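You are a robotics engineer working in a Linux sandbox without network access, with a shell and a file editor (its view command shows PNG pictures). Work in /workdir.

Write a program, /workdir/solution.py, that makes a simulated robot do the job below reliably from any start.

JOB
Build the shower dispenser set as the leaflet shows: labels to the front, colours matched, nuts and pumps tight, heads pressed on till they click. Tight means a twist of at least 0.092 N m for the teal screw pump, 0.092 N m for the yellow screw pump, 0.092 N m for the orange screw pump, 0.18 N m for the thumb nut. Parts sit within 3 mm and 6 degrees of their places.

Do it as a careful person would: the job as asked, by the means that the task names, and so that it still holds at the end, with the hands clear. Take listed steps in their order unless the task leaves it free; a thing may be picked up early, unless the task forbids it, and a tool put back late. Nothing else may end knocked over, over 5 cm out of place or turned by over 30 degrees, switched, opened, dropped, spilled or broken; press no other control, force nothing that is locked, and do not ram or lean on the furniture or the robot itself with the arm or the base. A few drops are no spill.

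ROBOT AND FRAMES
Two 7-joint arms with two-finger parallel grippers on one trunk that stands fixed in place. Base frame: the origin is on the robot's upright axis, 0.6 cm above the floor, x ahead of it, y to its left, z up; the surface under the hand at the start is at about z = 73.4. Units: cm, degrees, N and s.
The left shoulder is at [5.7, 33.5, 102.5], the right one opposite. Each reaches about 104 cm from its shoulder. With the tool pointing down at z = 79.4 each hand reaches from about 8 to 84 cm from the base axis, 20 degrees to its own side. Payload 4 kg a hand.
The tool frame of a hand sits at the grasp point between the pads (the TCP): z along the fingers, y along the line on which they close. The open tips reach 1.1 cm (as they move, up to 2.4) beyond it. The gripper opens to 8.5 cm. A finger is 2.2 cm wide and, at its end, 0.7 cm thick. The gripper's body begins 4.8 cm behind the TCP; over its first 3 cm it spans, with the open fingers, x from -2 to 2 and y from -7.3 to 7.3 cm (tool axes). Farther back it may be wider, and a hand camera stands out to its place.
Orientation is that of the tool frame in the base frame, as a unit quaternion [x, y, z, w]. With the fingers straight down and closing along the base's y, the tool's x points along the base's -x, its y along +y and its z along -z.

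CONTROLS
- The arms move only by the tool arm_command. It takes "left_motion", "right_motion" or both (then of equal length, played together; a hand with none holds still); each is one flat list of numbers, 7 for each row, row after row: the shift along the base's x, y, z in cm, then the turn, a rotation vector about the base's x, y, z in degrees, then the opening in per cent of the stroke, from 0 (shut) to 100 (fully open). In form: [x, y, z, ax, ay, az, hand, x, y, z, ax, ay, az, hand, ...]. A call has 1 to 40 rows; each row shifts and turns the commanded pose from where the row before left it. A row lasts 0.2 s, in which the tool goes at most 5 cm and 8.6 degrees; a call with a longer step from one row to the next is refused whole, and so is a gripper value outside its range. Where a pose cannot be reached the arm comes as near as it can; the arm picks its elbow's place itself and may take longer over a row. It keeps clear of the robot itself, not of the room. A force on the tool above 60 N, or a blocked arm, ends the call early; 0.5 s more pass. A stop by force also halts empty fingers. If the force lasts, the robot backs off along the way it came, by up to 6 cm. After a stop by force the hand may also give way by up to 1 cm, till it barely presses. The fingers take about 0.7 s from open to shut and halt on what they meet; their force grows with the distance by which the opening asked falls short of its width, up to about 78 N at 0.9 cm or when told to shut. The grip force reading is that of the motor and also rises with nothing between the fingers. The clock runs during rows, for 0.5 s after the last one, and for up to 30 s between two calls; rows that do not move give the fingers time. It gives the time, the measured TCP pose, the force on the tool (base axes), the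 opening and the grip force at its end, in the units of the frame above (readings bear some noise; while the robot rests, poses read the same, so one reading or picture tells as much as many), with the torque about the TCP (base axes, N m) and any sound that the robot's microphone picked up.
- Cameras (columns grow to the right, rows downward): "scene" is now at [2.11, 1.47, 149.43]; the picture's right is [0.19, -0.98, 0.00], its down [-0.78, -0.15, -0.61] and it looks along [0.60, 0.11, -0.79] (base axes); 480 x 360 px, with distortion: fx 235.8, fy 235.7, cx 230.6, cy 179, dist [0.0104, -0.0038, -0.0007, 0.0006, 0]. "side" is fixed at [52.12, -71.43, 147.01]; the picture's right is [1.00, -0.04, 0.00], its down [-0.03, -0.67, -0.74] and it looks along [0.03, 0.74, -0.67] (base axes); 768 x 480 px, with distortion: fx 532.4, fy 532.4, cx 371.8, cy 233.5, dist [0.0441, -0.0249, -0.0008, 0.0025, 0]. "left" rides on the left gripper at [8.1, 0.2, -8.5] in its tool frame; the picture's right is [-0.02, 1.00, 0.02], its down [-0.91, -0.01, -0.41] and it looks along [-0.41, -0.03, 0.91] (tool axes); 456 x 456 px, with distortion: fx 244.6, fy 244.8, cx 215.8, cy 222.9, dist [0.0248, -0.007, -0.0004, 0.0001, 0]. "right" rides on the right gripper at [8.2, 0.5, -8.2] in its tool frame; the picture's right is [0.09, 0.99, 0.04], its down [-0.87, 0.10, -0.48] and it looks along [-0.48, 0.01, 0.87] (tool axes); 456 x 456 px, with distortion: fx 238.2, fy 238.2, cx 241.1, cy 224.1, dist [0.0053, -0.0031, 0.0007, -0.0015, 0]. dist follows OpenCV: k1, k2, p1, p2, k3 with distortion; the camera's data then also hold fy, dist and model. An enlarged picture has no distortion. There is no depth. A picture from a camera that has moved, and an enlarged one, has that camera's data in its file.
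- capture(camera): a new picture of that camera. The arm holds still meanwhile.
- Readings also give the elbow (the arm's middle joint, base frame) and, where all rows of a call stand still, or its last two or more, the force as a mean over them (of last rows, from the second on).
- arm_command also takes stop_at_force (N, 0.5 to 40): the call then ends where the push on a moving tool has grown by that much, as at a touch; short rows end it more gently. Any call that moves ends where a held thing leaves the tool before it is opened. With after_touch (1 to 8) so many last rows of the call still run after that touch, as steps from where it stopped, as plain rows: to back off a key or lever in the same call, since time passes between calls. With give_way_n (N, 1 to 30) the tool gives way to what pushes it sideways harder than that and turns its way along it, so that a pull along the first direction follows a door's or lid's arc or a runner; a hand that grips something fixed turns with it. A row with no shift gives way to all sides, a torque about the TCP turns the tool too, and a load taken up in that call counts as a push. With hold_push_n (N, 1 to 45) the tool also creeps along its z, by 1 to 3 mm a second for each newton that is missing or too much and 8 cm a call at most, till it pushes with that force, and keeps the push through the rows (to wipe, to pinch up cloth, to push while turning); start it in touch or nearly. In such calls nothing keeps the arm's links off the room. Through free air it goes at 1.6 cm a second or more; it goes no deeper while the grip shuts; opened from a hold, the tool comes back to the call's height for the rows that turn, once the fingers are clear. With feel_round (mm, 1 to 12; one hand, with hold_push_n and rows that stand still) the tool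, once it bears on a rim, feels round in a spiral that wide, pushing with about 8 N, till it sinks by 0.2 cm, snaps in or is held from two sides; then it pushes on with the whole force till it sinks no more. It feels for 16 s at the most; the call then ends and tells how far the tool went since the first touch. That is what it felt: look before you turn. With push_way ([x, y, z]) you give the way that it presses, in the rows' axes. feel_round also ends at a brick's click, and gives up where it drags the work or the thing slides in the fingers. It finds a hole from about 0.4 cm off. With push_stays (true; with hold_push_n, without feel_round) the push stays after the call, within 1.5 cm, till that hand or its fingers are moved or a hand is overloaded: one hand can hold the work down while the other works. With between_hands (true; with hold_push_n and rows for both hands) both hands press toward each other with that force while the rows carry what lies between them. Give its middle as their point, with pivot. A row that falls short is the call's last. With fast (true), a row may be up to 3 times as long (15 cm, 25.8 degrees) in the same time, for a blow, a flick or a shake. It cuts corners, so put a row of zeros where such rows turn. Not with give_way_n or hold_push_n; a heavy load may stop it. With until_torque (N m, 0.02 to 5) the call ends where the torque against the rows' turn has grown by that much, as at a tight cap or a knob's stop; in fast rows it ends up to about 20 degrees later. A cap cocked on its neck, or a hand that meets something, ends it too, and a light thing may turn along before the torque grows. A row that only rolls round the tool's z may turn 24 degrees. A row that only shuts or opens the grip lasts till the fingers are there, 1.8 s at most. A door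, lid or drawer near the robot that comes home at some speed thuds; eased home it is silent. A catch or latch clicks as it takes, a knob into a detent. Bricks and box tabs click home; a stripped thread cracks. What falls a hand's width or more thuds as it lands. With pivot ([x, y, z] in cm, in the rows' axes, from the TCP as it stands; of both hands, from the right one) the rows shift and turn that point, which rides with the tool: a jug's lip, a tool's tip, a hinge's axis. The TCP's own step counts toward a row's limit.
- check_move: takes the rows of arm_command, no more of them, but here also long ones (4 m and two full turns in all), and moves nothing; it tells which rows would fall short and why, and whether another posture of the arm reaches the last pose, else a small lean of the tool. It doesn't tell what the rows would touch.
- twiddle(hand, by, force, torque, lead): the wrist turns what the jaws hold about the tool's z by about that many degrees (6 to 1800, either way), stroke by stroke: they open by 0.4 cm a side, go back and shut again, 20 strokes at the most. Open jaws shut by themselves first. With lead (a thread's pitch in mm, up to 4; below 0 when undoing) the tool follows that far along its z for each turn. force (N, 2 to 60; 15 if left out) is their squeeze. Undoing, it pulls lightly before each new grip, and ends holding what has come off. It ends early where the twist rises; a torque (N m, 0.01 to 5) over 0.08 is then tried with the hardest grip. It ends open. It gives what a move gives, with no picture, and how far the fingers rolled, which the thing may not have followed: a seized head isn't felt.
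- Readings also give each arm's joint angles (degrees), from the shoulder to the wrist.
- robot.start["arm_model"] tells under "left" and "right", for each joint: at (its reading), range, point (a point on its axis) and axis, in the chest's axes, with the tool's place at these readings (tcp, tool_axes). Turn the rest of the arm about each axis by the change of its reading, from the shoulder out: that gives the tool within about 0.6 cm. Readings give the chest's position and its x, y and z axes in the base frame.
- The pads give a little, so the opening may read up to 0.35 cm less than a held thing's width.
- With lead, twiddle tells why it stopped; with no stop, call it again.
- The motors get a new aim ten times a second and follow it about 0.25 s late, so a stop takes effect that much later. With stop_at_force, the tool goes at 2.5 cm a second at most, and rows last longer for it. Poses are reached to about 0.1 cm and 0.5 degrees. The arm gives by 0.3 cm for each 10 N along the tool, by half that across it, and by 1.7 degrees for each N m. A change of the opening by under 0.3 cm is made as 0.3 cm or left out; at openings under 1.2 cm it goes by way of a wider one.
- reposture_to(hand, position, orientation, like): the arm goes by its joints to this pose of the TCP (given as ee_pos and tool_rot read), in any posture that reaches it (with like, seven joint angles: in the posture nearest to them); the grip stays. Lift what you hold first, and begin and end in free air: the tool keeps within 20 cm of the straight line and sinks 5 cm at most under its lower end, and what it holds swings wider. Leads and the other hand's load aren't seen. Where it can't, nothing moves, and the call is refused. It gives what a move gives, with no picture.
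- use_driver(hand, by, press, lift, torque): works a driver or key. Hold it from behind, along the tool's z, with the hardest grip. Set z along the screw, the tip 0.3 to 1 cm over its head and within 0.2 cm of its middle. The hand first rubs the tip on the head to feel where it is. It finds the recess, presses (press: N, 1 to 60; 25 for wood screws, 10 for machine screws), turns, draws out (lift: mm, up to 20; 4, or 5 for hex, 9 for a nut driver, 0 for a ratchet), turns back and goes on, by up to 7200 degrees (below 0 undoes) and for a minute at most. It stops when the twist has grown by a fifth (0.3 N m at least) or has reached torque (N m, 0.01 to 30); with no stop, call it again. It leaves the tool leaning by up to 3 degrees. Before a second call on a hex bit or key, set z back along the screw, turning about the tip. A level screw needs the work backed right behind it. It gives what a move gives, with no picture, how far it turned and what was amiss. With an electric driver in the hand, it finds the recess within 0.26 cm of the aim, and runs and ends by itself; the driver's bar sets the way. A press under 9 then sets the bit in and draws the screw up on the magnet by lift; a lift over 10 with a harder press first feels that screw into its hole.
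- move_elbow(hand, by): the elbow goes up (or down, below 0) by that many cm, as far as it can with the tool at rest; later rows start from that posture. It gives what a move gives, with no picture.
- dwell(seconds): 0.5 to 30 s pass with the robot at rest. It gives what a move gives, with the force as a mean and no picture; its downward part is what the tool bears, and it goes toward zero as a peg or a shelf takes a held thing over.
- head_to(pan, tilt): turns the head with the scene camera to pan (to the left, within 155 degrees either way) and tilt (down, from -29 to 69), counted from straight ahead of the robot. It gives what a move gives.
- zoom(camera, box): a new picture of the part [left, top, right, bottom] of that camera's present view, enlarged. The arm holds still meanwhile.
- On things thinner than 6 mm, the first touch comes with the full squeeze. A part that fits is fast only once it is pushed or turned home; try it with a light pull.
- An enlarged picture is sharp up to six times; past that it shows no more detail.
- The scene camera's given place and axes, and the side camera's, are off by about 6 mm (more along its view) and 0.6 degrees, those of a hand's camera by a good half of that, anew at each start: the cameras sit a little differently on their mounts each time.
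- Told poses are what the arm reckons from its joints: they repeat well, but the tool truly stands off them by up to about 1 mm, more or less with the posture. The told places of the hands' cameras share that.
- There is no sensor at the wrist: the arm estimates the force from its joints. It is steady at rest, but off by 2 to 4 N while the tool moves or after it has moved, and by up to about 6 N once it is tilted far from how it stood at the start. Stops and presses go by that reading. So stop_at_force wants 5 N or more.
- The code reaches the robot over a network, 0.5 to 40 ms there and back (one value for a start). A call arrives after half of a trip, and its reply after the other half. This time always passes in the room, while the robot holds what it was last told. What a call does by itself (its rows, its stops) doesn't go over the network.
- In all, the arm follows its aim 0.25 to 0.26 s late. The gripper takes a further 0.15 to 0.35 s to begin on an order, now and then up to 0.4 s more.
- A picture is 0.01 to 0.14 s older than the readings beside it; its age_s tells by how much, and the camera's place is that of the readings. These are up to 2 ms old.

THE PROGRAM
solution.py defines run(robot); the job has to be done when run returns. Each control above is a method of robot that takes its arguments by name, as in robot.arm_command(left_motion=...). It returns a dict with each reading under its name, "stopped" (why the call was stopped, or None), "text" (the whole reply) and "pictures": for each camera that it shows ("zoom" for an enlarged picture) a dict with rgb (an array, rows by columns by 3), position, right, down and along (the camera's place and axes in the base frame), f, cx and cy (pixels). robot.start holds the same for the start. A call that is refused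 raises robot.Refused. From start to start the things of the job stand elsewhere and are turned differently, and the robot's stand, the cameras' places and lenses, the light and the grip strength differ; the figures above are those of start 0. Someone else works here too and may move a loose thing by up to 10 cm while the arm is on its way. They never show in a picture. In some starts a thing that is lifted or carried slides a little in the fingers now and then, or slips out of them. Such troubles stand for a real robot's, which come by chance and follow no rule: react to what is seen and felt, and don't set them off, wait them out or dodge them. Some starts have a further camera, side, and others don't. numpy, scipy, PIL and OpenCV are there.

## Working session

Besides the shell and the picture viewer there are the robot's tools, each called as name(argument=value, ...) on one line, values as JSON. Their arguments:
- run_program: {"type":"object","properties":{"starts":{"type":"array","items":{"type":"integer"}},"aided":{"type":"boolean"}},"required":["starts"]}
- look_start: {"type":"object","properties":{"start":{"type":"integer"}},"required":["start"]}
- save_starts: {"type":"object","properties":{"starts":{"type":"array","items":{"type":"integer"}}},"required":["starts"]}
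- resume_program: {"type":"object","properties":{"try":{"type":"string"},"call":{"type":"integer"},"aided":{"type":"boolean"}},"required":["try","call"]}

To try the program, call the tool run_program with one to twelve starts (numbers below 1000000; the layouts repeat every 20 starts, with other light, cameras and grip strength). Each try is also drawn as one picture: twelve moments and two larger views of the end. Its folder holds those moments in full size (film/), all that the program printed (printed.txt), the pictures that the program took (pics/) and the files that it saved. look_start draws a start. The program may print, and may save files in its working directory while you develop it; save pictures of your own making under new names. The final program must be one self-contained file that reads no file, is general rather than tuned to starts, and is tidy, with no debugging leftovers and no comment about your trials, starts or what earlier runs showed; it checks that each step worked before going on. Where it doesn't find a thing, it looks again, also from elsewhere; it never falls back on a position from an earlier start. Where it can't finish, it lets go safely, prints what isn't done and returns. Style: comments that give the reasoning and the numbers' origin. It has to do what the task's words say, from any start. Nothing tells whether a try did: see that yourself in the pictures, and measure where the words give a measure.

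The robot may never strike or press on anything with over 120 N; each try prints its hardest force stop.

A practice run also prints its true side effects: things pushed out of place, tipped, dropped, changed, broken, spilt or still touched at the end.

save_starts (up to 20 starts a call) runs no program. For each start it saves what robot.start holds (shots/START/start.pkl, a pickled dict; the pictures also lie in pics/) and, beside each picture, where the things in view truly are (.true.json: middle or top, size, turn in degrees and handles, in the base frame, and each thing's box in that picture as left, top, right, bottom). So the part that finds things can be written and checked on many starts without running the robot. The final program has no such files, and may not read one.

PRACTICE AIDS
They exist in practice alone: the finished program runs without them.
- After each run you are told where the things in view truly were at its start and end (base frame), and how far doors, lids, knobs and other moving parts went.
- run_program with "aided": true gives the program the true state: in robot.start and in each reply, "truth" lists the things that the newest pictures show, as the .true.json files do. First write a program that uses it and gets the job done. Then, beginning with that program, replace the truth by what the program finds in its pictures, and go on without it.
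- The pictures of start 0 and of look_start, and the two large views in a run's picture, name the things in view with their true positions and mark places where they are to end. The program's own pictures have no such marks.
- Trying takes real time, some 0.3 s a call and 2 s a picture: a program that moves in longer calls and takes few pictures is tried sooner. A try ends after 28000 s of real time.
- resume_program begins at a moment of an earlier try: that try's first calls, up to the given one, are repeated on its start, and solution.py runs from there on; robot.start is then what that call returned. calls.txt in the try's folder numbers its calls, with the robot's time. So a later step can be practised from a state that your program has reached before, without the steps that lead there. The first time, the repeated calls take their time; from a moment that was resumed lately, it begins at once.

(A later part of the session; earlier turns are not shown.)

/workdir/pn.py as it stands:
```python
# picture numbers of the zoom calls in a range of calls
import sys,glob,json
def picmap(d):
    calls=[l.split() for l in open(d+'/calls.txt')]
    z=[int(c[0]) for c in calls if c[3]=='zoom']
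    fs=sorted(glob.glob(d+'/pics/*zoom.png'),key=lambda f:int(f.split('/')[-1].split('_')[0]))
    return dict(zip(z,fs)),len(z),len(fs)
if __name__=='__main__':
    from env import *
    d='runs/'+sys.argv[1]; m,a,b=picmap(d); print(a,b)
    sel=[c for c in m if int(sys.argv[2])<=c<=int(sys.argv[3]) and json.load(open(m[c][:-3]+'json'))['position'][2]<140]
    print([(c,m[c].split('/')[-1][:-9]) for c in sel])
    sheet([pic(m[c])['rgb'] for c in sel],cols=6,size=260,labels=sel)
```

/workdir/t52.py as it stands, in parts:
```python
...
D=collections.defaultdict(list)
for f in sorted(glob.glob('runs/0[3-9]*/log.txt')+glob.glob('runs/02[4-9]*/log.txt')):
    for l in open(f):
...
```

View /workdir/pics/m.png

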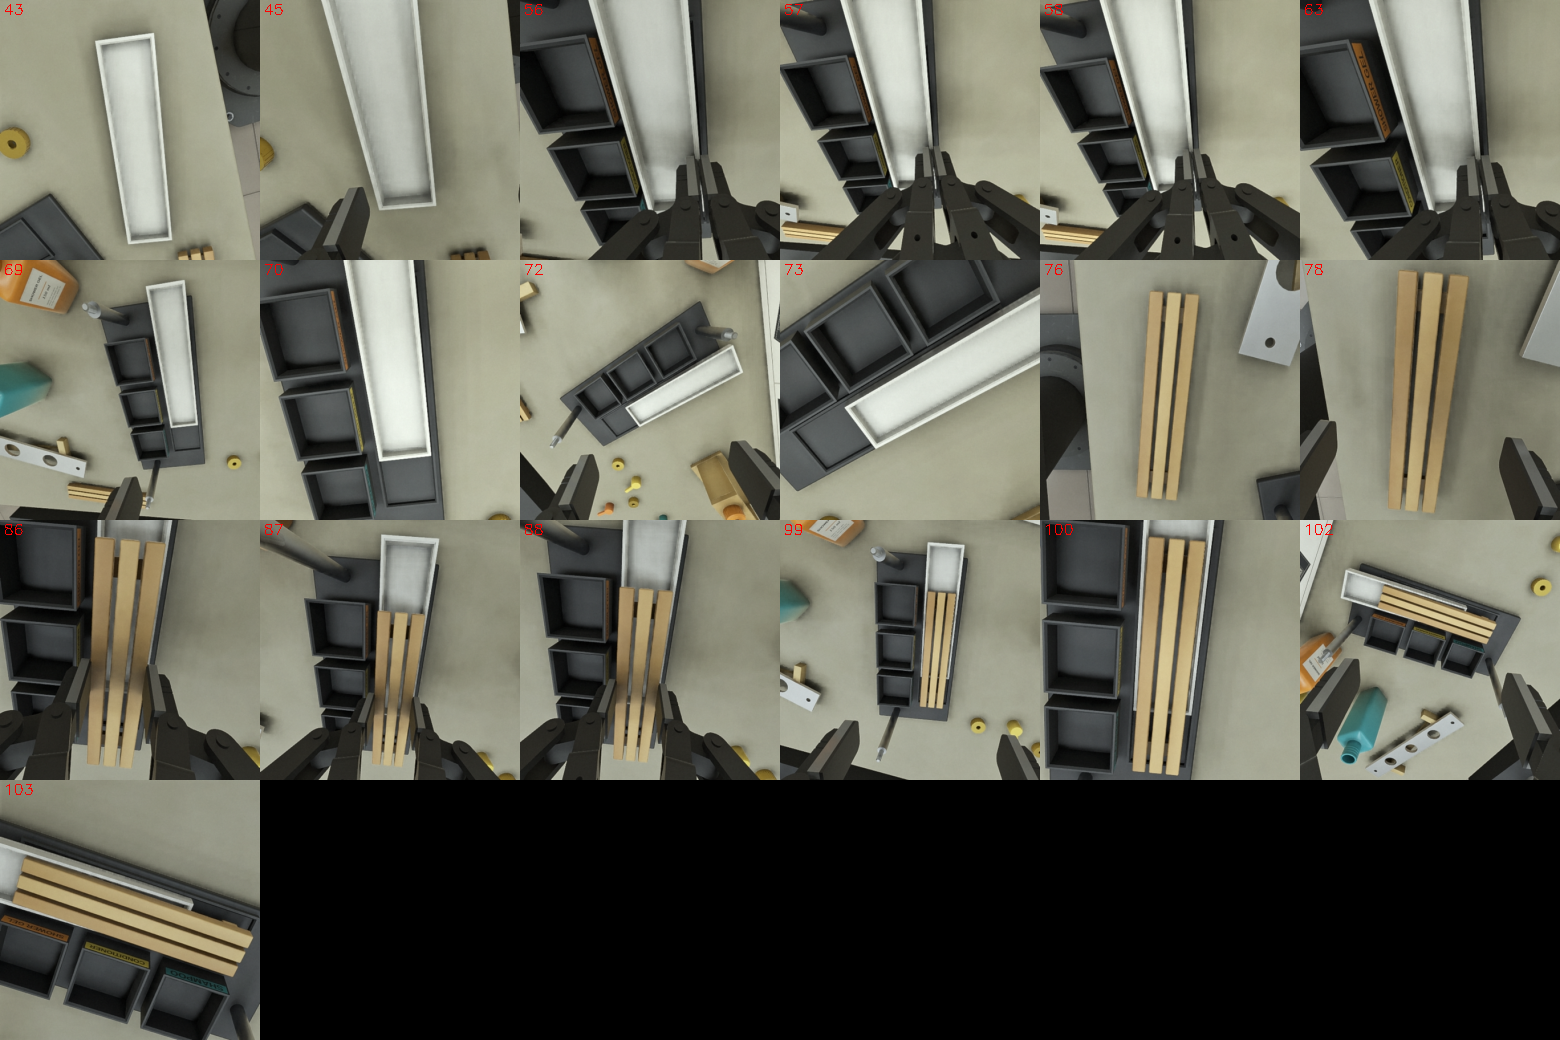

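```bash
cd /workdir && sed -n '/^class Shape/,$p' src/c_edges.py | sed -n '1,62p'; echo ...; sed -n '/    def trace/,/^def adjust_cameras/p' src/c_edges.py; sed -n '/^def dish_shape/,/^def flask_shape/p;/^def bar_shape/,/^def nut_shape/p' src/d_shapes.py; sed -n '/^def scored/,/^def best_of/p' src/e_find.py
```

```text
class Shape:
    """A thing in its own frame: points on its edges, and solids that hide what lies behind them."""

    def __init__(self, core=None, halo=None):
        self.core, self.halo = core, halo       # points that show the thing's own colour, and points that must not
        self.samples = np.zeros((0, 11))        # place, direction, outward way, rounding, weight
        self.boxes, self.drums = [], []

    def _add(self, places, ways, weight, rounding=0.0, outward=(0, 0, 0)):
        count = len(places)
        for side in {rounding, -rounding}:
            columns = [places, np.broadcast_to(ways, (count, 3)), np.broadcast_to(outward, (count, 3)),
                       np.full((count, 1), side), np.full((count, 1), weight)]
            self.samples = np.vstack([self.samples, np.hstack(columns)])

    def line(self, a, b, count, weight=1.0, rounding=0.0, outward=(0, 0, 0)):
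        """A straight edge. With a rounding, a to b is the axis of a rod whose outline is meant."""
        a, b = np.array(a, float), np.array(b, float)
        places = a + np.outer((np.arange(count) + 0.7) / (count + 0.4), b - a)
        self._add(places, unit(b - a), weight, rounding, unit(np.array(outward, float)))

    def frame(self, half_x, half_y, z, counts, at=(0, 0), weight=1.0, rounding=0.0, facing=1):
        """Four level edges; rounded ones belong to the top (facing 1) or the foot (-1) of a block."""
        half_x, half_y, z = half_x - rounding, half_y - rounding, z - facing * rounding
        x, y = at
        for s in (-1, 1):
            self.line((x - half_x, y + s * half_y, z), (x + half_x, y + s * half_y, z), counts[0],
                      weight, rounding, (0, s, facing))
            self.line((x + s * half_x, y - half_y, z), (x + s * half_x, y + half_y, z), counts[1],
                      weight, rounding, (s, 0, facing))

    def ring(self, radius, z, count, at=(0, 0), weight=1.0):
        angles = 2 * np.pi * np.arange(count) / count
        spokes = np.stack([np.cos(angles), np.sin(angles), 0 * angles], 1)
        self._add(spokes * radius + [*at, z], np.cross(UP, spokes), weight)

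    def box(self, half_x, half_y, foot, top, at=(0, 0)):
        self.boxes.append(np.array([[at[0] - half_x, at[1] - half_y, foot], [at[0] + half_x, at[1] + half_y, top]]))

    def drum(self, radius, foot, top, count, at=(0, 0), weight=1.0):
        """An upright cylinder: a solid, and its two flanks as edges."""
        self.drums.append((np.array(at, float), radius, foot, top))
        self.line((*at, foot), (*at, top), count, weight, radius)

    def holding(self, other, place):
        """This shape with another one added at a place."""
        shape = Shape(self.core, self.halo)
        shape.samples = np.vstack([self.samples, other.samples + np.pad(place, (0, 8))])
        shape.boxes = self.boxes + [box + place for box in other.boxes]
        shape.drums = self.drums + [(at + place[:2], radius, foot + place[2], top + place[2])
                                    for at, radius, foot, top in other.drums]
        return shape

    def hides(self, points, eye, swell=-0.03):
        """Which points have one of the solids, grown by `swell`, between them and the eye."""
        ray = eye - points
        ray[np.abs(ray) < 1e-9] = 1e-9
        hidden = np.zeros(len(points), bool)

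        def crosses(low, high):
            a, b = (low - swell - points) / ray, (high + swell - points) / ray
            return np.maximum(np.minimum(a, b).max(1), 0) < np.minimum(np.maximum(a, b).min(1), 1)
...
    def trace(self, view):
        """The edges in a view: places, pixels, normals in the picture and weights (0 where hidden)."""
        places, ways, weights = self.shape.outline(self.local(view.pose.p))
        places = self(places)
        pixels = view.project(places)
        along = unit(view.project(places + 0.01 * ways @ self.pose.R.T) - pixels)
        weights[weights > 0] *= view.shows(places[weights > 0])
        return places, pixels, along[:, ::-1] * [1, -1], weights


def sample(image, pixels):
    """Values of an image at an array of pixel places, 0 outside it."""
    count = pixels.size // 2
    rows = np.zeros((count // 1024 + 1, 1024, 2), np.float32)       # remap wants a map of modest sides
    rows.reshape(-1, 2)[:count] = pixels.reshape(-1, 2)
    values = cv2.remap(image, rows, None, cv2.INTER_LINEAR)
    return values.reshape(-1, *image.shape[2:])[:count].reshape(pixels.shape[:-1] + image.shape[2:])


class Edges:
    """The edges in a picture. Their maps take far more memory than it does, so only the latest few are kept."""

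    def __init__(self, rgb):
        self.rgb = rgb

    @functools.lru_cache(3)
    def gradients(self):
        """The colours' gradients along x and y, and the level below which they are only grain."""
        smooth = cv2.GaussianBlur(np.float32(self.rgb), (0, 0), 0.8)
        dx, dy = (cv2.Sobel(smooth, cv2.CV_32F, *order, scale=1 / 8) for order in ((1, 0), (0, 1)))
        return dx, dy, 1.0 + 1.5 * float(np.median(norm(dx[::4, ::4])))

    def nearest(self, pixels, normals, reach):
        """Along each normal: the way to the likeliest edge within reach, and its clearness (0 to 1)."""
        steps = np.arange(-np.ceil(reach) - 1, np.ceil(reach) + 2)
        along = normals[:, ::-1] * [1, -1]
        spots = (pixels[:, None, None] + steps[:, None, None] * normals[:, None, None]
                 + np.array([-2.0, 0, 2.0])[:, None] * along[:, None, None])
        *gradients, grain = self.gradients()
        dx, dy = (sample(gradient, spots).mean(2) for gradient in gradients)
        across = norm(dx * normals[:, None, :1] + dy * normals[:, None, 1:])
        askew = norm(dx * along[:, None, :1] + dy * along[:, None, 1:])[:, 1:-1]
        before, peak, after = across[:, :-2], across[:, 1:-1], across[:, 2:]
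        # An edge is a peak of the gradient well above the grain, and runs the same way as the model's.
        clear = peak ** 2 / (peak ** 2 + (1.5 * grain) ** 2) * ((peak >= before) & (peak > after))
        # A sharpened picture rings beside strong edges, so much weaker neighbours count for less.
        clear *= (askew < 0.5 * peak) * np.minimum(1, 3 * peak / (peak.max(1, keepdims=True) + 1e-6))
        best = np.argmax(clear * np.exp(-(steps[1:-1] / reach) ** 2), 1)
        rows = np.arange(len(best))
        a, b, c = before[rows, best], peak[rows, best], after[rows, best]       # a parabola's top, between the pixels
        return steps[best + 1] + np.clip((c - a) / np.maximum(2 * (2 * b - a - c), 1e-6), -1, 1), clear[rows, best]

    @functools.lru_cache(3)
    def ridges(self):
        """Thin edges as vectors at twice their angle, so that the two sides of a line don't cancel."""
        dx, dy, grain = self.gradients()
        dot = functools.partial(np.einsum, "...c,...c")
        doubled = np.dstack([dot(dx, dx) - dot(dy, dy), 2 * dot(dx, dy)])
        power, angle = cv2.cartToPolar(*cv2.split(doubled))
        normal = np.dstack(cv2.polarToCart(None, angle / 2))
        here = np.dstack(np.indices(power.shape, np.int16)[::-1])
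        ridge = (power >= sample(power, here + normal)) & (power > sample(power, here - normal))
        return doubled * (ridge / (power + (2 * grain) ** 2))[..., None]

    @functools.lru_cache(32)
    def spread(self, blur, step):
        """The ridges spread by `blur` pixels and at most 1 long: in thousandths, at every so many pixels."""
        spread = cv2.GaussianBlur(self.ridges(), (0, 0), blur)[::step, ::step]
        return np.int16(np.rint(spread * (1000 / np.maximum(norm(spread), 0.4 / blur))[..., None]))

    def field(self, pixels, blur):
        """The spread ridges at these places. Blurs come in steps of a quarter, so that a map serves many times."""
        blur = 1.25 ** round(np.log(max(blur, 1.0)) / np.log(1.25))
        step = int(blur / 2) + 1
        return sample(self.spread(blur, step), pixels / step) * np.float32(0.001)


# ---------------------------------------------------------------- fitting a body to pictures
#
# A "doubt" lists how far off a first guess may be: shifts along x, y, z (cm), turns about
# x, y, z (degrees) and the size (a fraction). A zero keeps that figure as it is.
#
# A fit is judged by the share of the model's edges that are found. Gloss and shade wash some out, so a true fit
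# has 0.4 to 0.9; a false one gets up to about 0.3 by chance. The limits used below come from that.

def best_of(fits):
    """Of pairs of a body and its score, the best."""
    return max(fits, key=lambda fit: fit[1], default=(None, 0.0))


def changed(body, change, pivot):
    return Body(body.shape, body.pose.turned(change[3:6], pivot).moved(change[:3]), body.size * (1 + change[6]))


def pixels_per_cm(view, places):
    return view.f / max(float(np.median((places - view.pose.p) @ view.pose.R[:, 2])), 1.0)


def match(body, view, changes, pivot, blur, paint=None, most=160):
    """How well the body, changed in each of these ways, lies on edges (and on its own colour)."""
    places, _, normals, weights = body.trace(view)
    chosen = np.flatnonzero(weights)
    if len(chosen) < 8:
        return np.zeros(len(changes))
    chosen = chosen[np.linspace(0, len(chosen) - 1, min(most, len(chosen))).astype(int)]
    places, weights, (x, y) = places[chosen], weights[chosen] / weights[chosen].sum(), normals[chosen].T

    def scores(batch):
        turns = Rotation.from_rotvec(batch[:, 3:6], degrees=True).as_matrix().transpose(0, 2, 1)
        origins = (body.pose.p - pivot) @ turns + pivot + batch[:, :3]

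        def spots(points):
            return view.project((points - body.pose.p) @ (turns * (1 + batch[:, 6, None, None])) + origins[:, None])

        field = view.edges.field(spots(places), blur * pixels_per_cm(view, places))
        score = np.maximum(field[..., 0] * (x * x - y * y) + field[..., 1] * 2 * x * y, 0) @ weights
        if paint:
            score = (score + sample(view.paints[paint], spots(body(body.shape.core))).mean(1)) / 2
            if body.shape.halo is not None:
                score -= sample(view.paints[paint], spots(body(body.shape.halo))).mean(1) / 2
        return score

    return np.concatenate([scores(changes[first:first + 300]) for first in range(0, len(changes), 300)])


def search(body, views, doubt, pivot, paint, count=1200):
    """The best few poses within the doubt: random tries, narrowed round the best as the blur shrinks."""
    radius = np.percentile(norm(body(body.shape.samples[:, :3]) - pivot), 80)
    lever = np.array([1, 1, 1, *[np.radians(radius)] * 3, radius])      # cm that a unit of each change moves an edge
    # The first blur is about as wide as the gaps between the tries, the last little more than a pixel.
    finest = 1.2 / max(pixels_per_cm(view, body.pose.p[None]) for view in views)
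    blur = max((doubt * lever).max() / 7, finest)
    random = np.random.default_rng(0)
    changes = np.vstack([np.zeros(7), random.uniform(-1, 1, (2 * count, 7)) * doubt])
    for _ in range(2 + int(np.log(blur / finest) / np.log(1.6) + 0.99)):
        scores = sum(match(body, view, changes, pivot, max(blur, finest), paint) for view in views)
        best = []
        for change in changes[np.argsort(-scores)[:300]]:
            if len(best) < 12 and all(norm((change - other) * lever) > blur for other in best):
                best.append(change)
        steps = random.normal(size=(count, 7)) * np.minimum(doubt / 2, blur / lever)
        steps *= random.uniform(0.3, 1.3, (count, 1))
        changes = np.clip(np.vstack([best, np.resize(best, (count, 7)) + steps]), -1.3 * doubt, 1.3 * doubt)
        blur = max(blur / 1.6, 0.7 * finest)
    distinct = [change for change in best if norm((change - best[0]) * lever) > 2.5 * finest]
    return best[:1] + distinct[:2]


def misfits(body, view, reach):
    """Compare the body's edges with the nearest ones in the view. For each visible edge point, returns its place,
    its misfit, what a shift of the point along x, y and z does to that, its weight and the clearness of its edge.
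    """
    places, pixels, normals, weights = body.trace(view)
    places, pixels, normals, weights = (a[weights > 0] for a in (places, pixels, normals, weights))
    if len(places) < 8:
        return np.zeros((0, 3)), np.zeros(0), np.zeros((0, 3)), np.zeros(0), np.zeros(0)
    miss, clear = view.edges.nearest(pixels, normals, reach)
    slant = -((pixels - view.centre) * normals).sum(1, keepdims=True)
    pull = np.hstack([view.f * normals, slant]) @ view.pose.R.T / ((places - view.pose.p) @ view.pose.R[:, 2:])
    # One unit of misfit: a pixel, or the 0.02 cm to which models and arm poses are good.
    unit_miss = max(1.0, 0.02 * pixels_per_cm(view, places))
    return places, miss / unit_miss, pull / unit_miss, weights, clear


def effects(places, pull, pivot, origin):
    """What each of the seven figures of a change does to the misfits."""
    growing = (pull * (places - origin)).sum(1, keepdims=True)
    return np.hstack([pull, np.radians(np.cross(places - pivot, pull)), growing])


def robust_step(rows, misses, trust, reach, doubt, change):
    """The change, improved by least squares that ignore far misses, and the weight left to each miss."""
    free, step = doubt > 0, np.zeros(len(doubt))
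    prior, used = 1 / doubt[free] ** 2, rows[:, free]
    for _ in range(6):
        weights = trust / (1 + ((misses - rows @ step) / (0.6 * reach)) ** 2) ** 2
        step[free] = np.linalg.solve(used.T @ (used * weights[:, None]) + np.diag(prior),
                                     used.T @ (weights * misses) - prior * change[free])
    return change + step, weights


def polish(body, views, doubt, pivot, change):
    """Pull the body onto the nearest edges. Returns it and the share of its edges found."""
    for reach in (4, 3, 2, 2):      # pixels
        now = changed(body, change, pivot)
        places, misses, pull, weights, clear = map(np.concatenate, zip(*(misfits(now, view, reach) for view in views)))
        if not len(places):
            return body, 0.0
        rows = effects(places, pull, pivot + change[:3], now.pose.p)
        change, found = robust_step(rows, misses, weights * clear, reach, doubt, change)
    return changed(body, change, pivot), float(found.sum() / weights.sum())


def align(body, views, doubt, pivot=None, paint=None):
    """Fit a body to the views. Returns it with the share of its edges that were found."""
    doubt = np.array(doubt, float)
    pivot = body.pose.p if pivot is None else np.asarray(pivot, float)
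    return best_of(polish(body, views, doubt, pivot, change) for change in search(body, views, doubt, pivot, paint))


def shaken(body, views):
    """A fit may lock onto the wrong ones of several parallel edges, a wall's thickness apart.

    Nudge it about by that much, and keep whatever finds more edges.
    """
    random, best = np.random.default_rng(0), (body, 0.0)
    half = np.ptp(body.shape.corners, axis=0) / 2
    degrees_per_cm = np.degrees(1 / np.sqrt(half @ half - half ** 2))       # of a corner's way, about each of its axes
    for k in range(150):
        body = best[0]
        shift, swing = random.normal(0, 0.35 * bool(k), (2, 3)) * (random.random((2, 3)) < 0.5)
        change = np.r_[body.pose.R @ shift, body.pose.R @ (swing * degrees_per_cm), 0]
        best = best_of([best, polish(body, views, np.array([1, 1, 1, 20, 20, 20, 0]), body.middle, change)])
    return best[0]


def adjust_cameras(body, cameras):
def dish_shape():
    shape = Shape(lattice(np.linspace(-8, 8, 9), (-1.4, 0, 1.4), [0.9]), lattice((-8, -4, 0, 4, 8), (-5, 5), [0]))
    shape.frame(8.703, 2.131, 1.37, (40, 16))
    shape.frame(8.41, 1.835, 1.27, (40, 16), weight=0.7)
    shape.frame(8.675, 2.1, 0.03, (30, 12), weight=0.5)
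    shape.frame(8.41, 1.835, DISH_FLOOR, (30, 12), weight=0.4)
    walls(shape, 8.41, 1.835, 0.28, 1.27)
    shape.box(8.41, 1.835, 0, DISH_FLOOR)
    return shape


def grid_shape():
    """Three slats on two battens."""
    shape = Shape(lattice(np.linspace(-7.8, 7.8, 9), (-1.248, 0, 1.248), [1.3]))
    for y in (-1.248, 0, 1.248):
        shape.frame(8.26, 0.47, 1.33, (20, 8), (0, y))
        shape.frame(8.26, 0.47, 0.42, (14, 4), (0, y), 0.4)
        shape.box(8.26, 0.47, 0.42, 1.33, (0, y))
    for x in (-6.73, 6.73):
        shape.frame(0.56, 1.77, 0.02, (4, 8), (x, 0), 0.5)
        shape.box(0.56, 1.77, 0, 0.42, (x, 0))
        for y in (-0.624, 0.624):       # the battens as they show between the slats
            shape.frame(0.56, 0.06, 0.42, (0, 6), (x, y))
    return shape


def bar_shape():
def bar_shape():
    """A flat strip with three holes for the necks and two for the studs."""
    """A flat strip with three holes for the necks and two for the studs."""
    shape = Shape(lattice((-11.8, -9.5, -8.3, -3.1, 3.1, 8.3, 9.5, 11.8), (-1.3, 0, 1.3), [BAR_THICK]),
    shape = Shape(lattice((-11.8, -9.5, -8.3, -3.1, 3.1, 8.3, 9.5, 11.8), (-1.3, 0, 1.3), [BAR_THICK]),
                  lattice((-12, -6, 0, 6, 12), (-4.5, 4.5), [0]))
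                  lattice((-12, -6, 0, 6, 12), (-4.5, 4.5), [0]))
    shape.frame(12.266, 1.92, BAR_THICK, (50, 14))
    shape.frame(12.266, 1.92, BAR_THICK, (50, 14))
    shape.frame(12.266, 1.92, 0, (40, 10), weight=0.5)
    shape.frame(12.266, 1.92, 0, (40, 10), weight=0.5)
    shape.box(12.266, 1.92, 0, BAR_THICK)
    shape.box(12.266, 1.92, 0, BAR_THICK)
    for z in (0, BAR_THICK):
    for z in (0, BAR_THICK):
        for x in (-PITCH, 0, PITCH):
        for x in (-PITCH, 0, PITCH):
            shape.ring(1.252, z, 30, (x, 0))
            shape.ring(1.252, z, 30, (x, 0))
        for x in (-POST_X, POST_X):
        for x in (-POST_X, POST_X):
            shape.ring(0.358, z, 16, (x, 0))
            shape.ring(0.358, z, 16, (x, 0))
    return shape
    return shape




def flask_shape():
def flask_shape():
    """A square body with rounded edges, and a neck."""
    shape = Shape(np.vstack([lattice((-1.3, 0, 1.3), (-1.3, 0, 1.3), [8.8]), lattice((-1.3, 1.3), (-1.3, 1.3), [1])]))
    half, rounding, shoulder = 2.21, 0.66, 8.98
    flat = half - rounding
    shape.frame(half, half, shoulder, (12, 12), rounding=rounding)
    shape.frame(half, half, 0, (8, 8), rounding=rounding, facing=-1, weight=0.4)
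    for x, y in itertools.product((-flat, flat), repeat=2):
        shape.line((x, y, rounding), (x, y, shoulder - rounding), 20, 1, rounding, (x, y, 0))
    shape.box(half, flat, rounding, shoulder - rounding)
    shape.box(flat, half, rounding, shoulder - rounding)
    shape.box(flat, flat, 0, shoulder)
    shape.drum(1.165, shoulder, NECK_TOP, 8)
    shape.ring(1.128, NECK_TOP, 24)
    shape.ring(0.912, NECK_TOP, 24)
    return shape


def nut_shape():
def scored(body, views, paint):
    """The body and its score: the share of its edges found, less if it lacks its paint or is mostly hidden."""
    weights = [(body.trace(view)[3], body.shape.outline(body.local(view.pose.p))[2]) for view in views]
    seen, whole = np.sum(weights, 2).T
    shares = np.array([polish(body, [view], np.zeros(7), body.pose.p, np.zeros(7))[1] for view in views])
    # A false fit may lie on other things' edges in some views, but not in all: the harmonic mean heeds the worst.
    share = 1 / np.average(1 / (shares + 0.02), weights=seen * (shares > 0) + 1e-6) - 0.02
    colour = max(painted(view, paint, body(body.shape.core)).mean() for view in views)
    return body, share * np.sqrt(colour) * min(1, 1.6 * seen.sum() / max(whole.sum(), 1))


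def rated(body, views, doubt, paint):
    """The body fitted to the views, and its score."""
    return scored(align(body, views, doubt, paint=paint)[0], views, paint)


def likeliest(guesses, count, period):
    """The best few of these pairs of score and pose, none of them close to a better one."""
    poses = []
    for score, pose in sorted(guesses, key=lambda guess: -guess[0]):
        if len(poses) == count or score < 0.3:
            break
        if all(norm(pose.p - other.p) > 3 or angle_between(pose, other, period) > 25 for other in poses):
            poses.append(pose)
    return poses


def level_guesses(body, span, paint, views, feet):
    """Scores and poses of the body, turned by up to `span` and set on these places, wherever its paint shows.

    `feet` gives the places for a spacing.
    """
    radius = norm((body.corners - body.middle)[:, :2]).max()
    step = np.clip(radius / 10, 0.4, 2.0)
    yaws = np.arange(0, span or 1, np.degrees(1.5 * step / radius))     # each moves its far end by little over a step
    spots = feet(step) + (body.middle[2] - body.foot) * UP
    # Its upper parts may hide its middle, so the paint only has to be near.
    reach = 1 + int(2 * step + (body.corners[:, 2].max() - body.middle[2]) / 2)
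    nearby = [cv2.dilate(view.paints[paint], np.ones((9, 9), np.uint8), iterations=reach) for view in views]
    spots = spots[np.any([sample(near, view.project(spots)) > 0.5 for near, view in zip(nearby, views)], 0)]
    shown = np.array([view.shows(spots) for view in views])
    tiles = np.round(spots[:, :2] / 20) @ [1, 1000]      # within 20 cm a thing looks much the same
    for tile, yaw in itertools.product(np.unique(tiles[shown.any(0)]), yaws):
        chosen = (tiles == tile) & shown.any(0)
        places = spots[chosen]
        pose = body.pose.turned(yaw * UP, body.middle).moved(places.mean(0) - body.middle)
        changes = np.pad(places - places.mean(0), ((0, 0), (0, 4)))
        scores = np.average([match(body.at(pose), view.behind([]), changes, pose.p, 0.6 * step, paint, most=80)
                             for view in views], 0, shown[:, chosen])
        for k in np.argsort(-scores)[:40]:
            yield scores[k], pose.moved(changes[k, :3])


def painted_spots(paint, views, cells, free):
    """The middle of the largest lump of free cells that the views agree to have this paint, if there is one."""
    shown = sum(view.shows(cells) for view in views)
    coloured = sum(painted(view, paint, cells) > 0.4 for view in views)
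    lumps, count = ndimage.label((coloured == shown) & (shown > 1) & free)
    return [cells[lumps == 1 + np.bincount(lumps.ravel())[1:].argmax()].mean(0)] if count else []


def tumbled_guesses(body, lies, paint, views, middle):
    """Scores and poses of the body about this middle: in its usual lies, and turned any way."""
    turns = [turn(yaw * UP) @ turn(lie) for lie in ((0, 0, 0), *lies) for yaw in range(0, 360, 12)]
    changes = np.random.default_rng(0).uniform(-1, 1, (80, 7)) * [1.2, 1.2, 2, 0, 0, 0, 0]
    blur = 0.08 * norm(body.corners - body.middle).max()
    for R in [*turns, *Rotation.random(400, 0).as_matrix()]:
        guess = body.at(Pose(middle - body.at(Pose(R=R)).middle, R))
        scores = np.mean([match(guess, view.behind([]), changes, middle, blur, paint, most=60) for view in views], 0)
        yield scores.max(), guess.pose.moved(changes[scores.argmax(), :3])
```

```bash
cd /workdir && cat t52.py | head -30; ls runs/*/log.txt | tail -60 | sed 's/runs\///; s/\/log.txt//' | tr '\n' ' '; grep -m14 "look q\|check q\|^plan\|== saved" runs/051_start237/log.txt | cut -c1-170; cat runs/051_start237/pics/053_zoom.json | tr -d ' \n' | cut -c1-400
```

```text
import glob,re,collections,numpy as np
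np.set_printoptions(precision=2,suppress=True,linewidth=200)
D=collections.defaultdict(list)
for f in sorted(glob.glob('runs/0[3-9]*/log.txt')+glob.glob('runs/02[4-9]*/log.txt')):
    for l in open(f):
        m=re.search(r'check (.*) (True|False) \[(.*)\] yaw (\S+) tilt (\S+)',l)
        if m: D[m[1].split()[-1]].append([*map(float,m[3].split()),(float(m[4])+45)%90-45,float(m[5]),m[2]=='True']); 
        if m and m[2]=='False': print(f[5:-8],l.strip()[-70:])
for k,v in D.items():
    v=np.array(v); print(k,len(v),'z',np.percentile(v[:,2],[0,2,10,50,90,98,100]),'xy',np.percentile(np.hypot(v[:,0],v[:,1]),[50,90,98,100]),'yaw',np.percentile(v[:,3],[0,2,50,98,100]),'tilt',np.percentile(v[:,4],[50,98,100]))
024_start104 024_start105 024_start107 024_start110 024_start113 024_start117 024_start118 027_start105 029_start124 029_start127 029_start130 029_start133 029_start137 029_start138 030_start137 031_start140 031_start144 031_start147 031_start156 031_start157 031_start158 032_start137 032_start140 032_start156 032_start164 032_start167 032_start178 033_start161 033_start165 033_start172 033_start178 034_start161 035_start172 044_start207 044_start210 044_start211 044_start212 044_start213 044_start214 044_start215 044_start216 044_start217 044_start218 044_start219 044_start220 045_start207 046_start216 047_start207 049_start228 049_start232 051_start237 051_start239 051_start252 052_start239 053_start239 054_start239 055_start237 056_start239 057_start237 058_start237 == saved ready call 42 t 79.6
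plan drip dish left cost 0.0 w 0.3 lean 0  to [61.55  6.63 75.83] yaw 179 tilt 0
   fit005 look q=0.65 d [-0.03  0.06  0.    0.    0.    0.02] at [43.24 -4.11 74.76] yaw 97.6 size 1.066 0.1s
   fit006 look q=0.63 d [ 0.04 -0.06  0.    0.    0.   -0.06] at [43.28 -4.17 74.76] yaw 97.6 size 1.066 0.1s
   fit013 check q=0.73 d [-0.05  0.03  0.03  0.22  0.12 -0.  ] at [61.48  6.67 75.86] yaw 179.5 size 1.066 0.2s
== saved drip_dish call 72 t 147.5
plan bamboo grid left cost 0.5 w 3.7 lean 0  to [61.54  6.65 76.24] yaw 180 tilt 0
   fit014 look q=0.58 d [-0.03 -0.02  0.    0.    0.    0.13] at [43.06 19.33 74.77] yaw 157.6 size 1.066 0.1s
   fit015 look q=0.46 d [0.04 0.02 0.   0.   0.   0.09] at [43.1  19.35 74.77] yaw 157.6 size 1.066 0.1s
   fit022 check q=0.68 d [-0.04 -0.02  0.03  1.07  0.4  -0.05] at [61.5   6.62 76.27] yaw 179.5 size 1.066 0.2s
== saved bamboo_grid call 98 t 178.1
   fit023 look q=0.68 d [-0.13  0.1   0.    0.    0.    2.32] at [40.35 30.35 74.79] yaw 72.7 size 1.066 0.1s
plan teal flask left cost 2.7 w 4.7 lean 8  to [68.09  0.49 75.83] yaw 180 tilt 0
   fit024 look q=0.62 d [ 0.03 -0.14  0.    0.    0.   -0.46] at [40.38 30.21 74.79] yaw -17.7 size 1.066 0.1scat: runs/051_start237/pics/053_zoom.json: No such file or directory
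```

```bash
cd /workdir && python pn.py 060_start268 17 40 | cut -c1-50
```

```text
296 296
[(17, '020'), (19, '022'), (21, '025'), (23, '027'
```

View /workdir/pics/m.png

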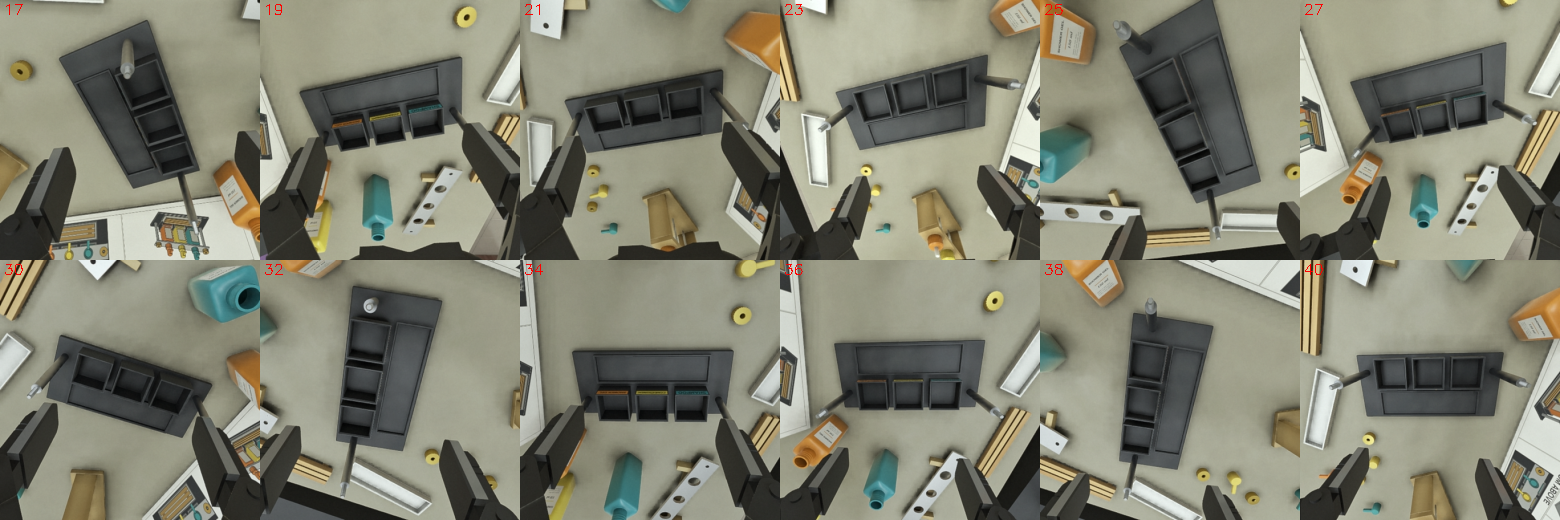

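```bash
cd /workdir && cat > solution.py <<'EOF'
def run(robot):
    print(robot.start['left_ee_pos'], robot.start['right_ee_pos'])
EOF
```

```text
(no output)
```

resume_program(try="060_start268", call=54)

```text
start 268: the program ran to its end; ended at 123 s after 0 calls; force stops 0; side effects: disp dish is still touched; picture: runs/061_start268/film.png
truly, at the start (base frame, cm): dispenser stand middle [50.5, 12.8, 80.7], turned 16.0 degrees; shampoo refill flask middle [50.4, 32.1, 80.3], turned -121.0 degrees; conditioner refill flask middle [62.7, 41.1, 80.3], turned 14.0 degrees; shower gel refill flask middle [62.5, 26.8, 80.3], turned -34.0 degrees; lock bar middle [38.5, 37.2, 76.6], turned 78.0 degrees; drip dish middle [31.2, 2.3, 75.7], turned -99.0 degrees; bamboo drip grid middle [29.0, 21.4, 75.7], turned -93.0 degrees; thumb nut middle [40.5, -13.5, 75.6], turned -49.0 degrees; thumb nut middle [41.2, -1.3, 75.6], turned -61.0 degrees; teal screw pump middle [63.0, -20.4, 82.2], turned -123.0 degrees; yellow screw pump middle [59.6, -15.3, 82.2], turned -142.0 degrees; orange screw pump middle [56.3, -10.2, 82.2], turned 72.0 degrees; teal pump head middle [44.6, -22.2, 75.9], turned -74.0 degrees; yellow pump head middle [42.2, -7.6, 75.9], turned -62.0 degrees; orange pump head middle [33.4, -13.9, 75.9], turned -76.0 degrees; pump rack middle [59.6, -15.3, 79.9], turned -57.0 degrees
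truly, at the end (base frame, cm): dispenser stand middle [50.5, 12.8, 80.7], turned 16.0 degrees; shampoo refill flask middle [50.4, 32.1, 80.3], turned -121.0 degrees; conditioner refill flask middle [62.7, 41.1, 80.3], turned 14.0 degrees; shower gel refill flask middle [62.5, 26.8, 80.3], turned -34.0 degrees; lock bar middle [38.5, 37.2, 76.6], turned 78.0 degrees; drip dish middle [30.8, -3.0, 77.6], turned -99.0 degrees; bamboo drip grid middle [29.0, 21.4, 75.7], turned -93.0 degrees; thumb nut middle [40.5, -13.5, 75.6], turned -49.0 degrees; thumb nut middle [41.2, -1.3, 75.6], turned -61.0 degrees; teal screw pump middle [63.0, -20.4, 82.2], turned -123.0 degrees; yellow screw pump middle [59.6, -15.3, 82.2], turned -142.0 degrees; orange screw pump middle [56.3, -10.2, 82.2], turned 72.0 degrees; teal pump head middle [44.6, -22.2, 75.9], turned -74.0 degrees; yellow pump head middle [42.2, -7.6, 75.9], turned -62.0 degrees; orange pump head middle [33.4, -13.9, 75.9], turned -76.0 degrees; pump rack middle [59.6, -15.3, 79.9], turned -57.0 degrees
[29.65, 2.07, 80.0] [43.92, -61.9, 103.98]
```

resume_program(try="060_start268", call=55)

```text
start 268: the program ran to its end; ended at 128 s after 0 calls; force stops 0; side effects: disp dish is still touched; picture: runs/062_start268/film.png
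truly, at the start (base frame, cm): dispenser stand middle [50.5, 12.8, 80.7], turned 16.0 degrees; shampoo refill flask middle [50.4, 32.1, 80.3], turned -121.0 degrees; conditioner refill flask middle [62.7, 41.1, 80.3], turned 14.0 degrees; shower gel refill flask middle [62.5, 26.8, 80.3], turned -34.0 degrees; lock bar middle [38.5, 37.2, 76.6], turned 78.0 degrees; drip dish middle [31.2, 2.3, 75.7], turned -99.0 degrees; bamboo drip grid middle [29.0, 21.4, 75.7], turned -93.0 degrees; thumb nut middle [40.5, -13.5, 75.6], turned -49.0 degrees; thumb nut middle [41.2, -1.3, 75.6], turned -61.0 degrees; teal screw pump middle [63.0, -20.4, 82.2], turned -123.0 degrees; yellow screw pump middle [59.6, -15.3, 82.2], turned -142.0 degrees; orange screw pump middle [56.3, -10.2, 82.2], turned 72.0 degrees; teal pump head middle [44.6, -22.2, 75.9], turned -74.0 degrees; yellow pump head middle [42.2, -7.6, 75.9], turned -62.0 degrees; orange pump head middle [33.4, -13.9, 75.9], turned -76.0 degrees; pump rack middle [59.6, -15.3, 79.9], turned -57.0 degrees
truly, at the end (base frame, cm): dispenser stand middle [50.5, 12.8, 80.7], turned 16.0 degrees; shampoo refill flask middle [50.4, 32.1, 80.3], turned -121.0 degrees; conditioner refill flask middle [62.7, 41.1, 80.3], turned 14.0 degrees; shower gel refill flask middle [62.5, 26.8, 80.3], turned -34.0 degrees; lock bar middle [38.5, 37.2, 76.6], turned 78.0 degrees; drip dish middle [55.8, 11.4, 78.5], turned 16.0 degrees; bamboo drip grid middle [29.0, 21.4, 75.7], turned -93.0 degrees; thumb nut middle [40.5, -13.5, 75.6], turned -49.0 degrees; thumb nut middle [41.2, -1.3, 75.6], turned -61.0 degrees; teal screw pump middle [63.4, -19.5, 82.2], turned -136.0 degrees; yellow screw pump middle [61.3, -13.8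, 82.2], turned -156.0 degrees; orange screw pump middle [59.1, -8.1, 82.2], turned 59.0 degrees; teal pump head middle [44.6, -22.2, 75.9], turned -74.0 degrees; yellow pump head middle [42.2, -7.6, 75.9], turned -62.0 degrees; orange pump head middle [33.4, -13.9, 75.9], turned -76.0 degrees; pump rack middle [61.3, -13.7, 79.9], turned -70.0 degrees
[51.74, 8.19, 80.86] [43.94, -61.91, 104.0]
```

```bash
cd /workdir && cp final_059.py solution.py
```

```text
(no output)
```

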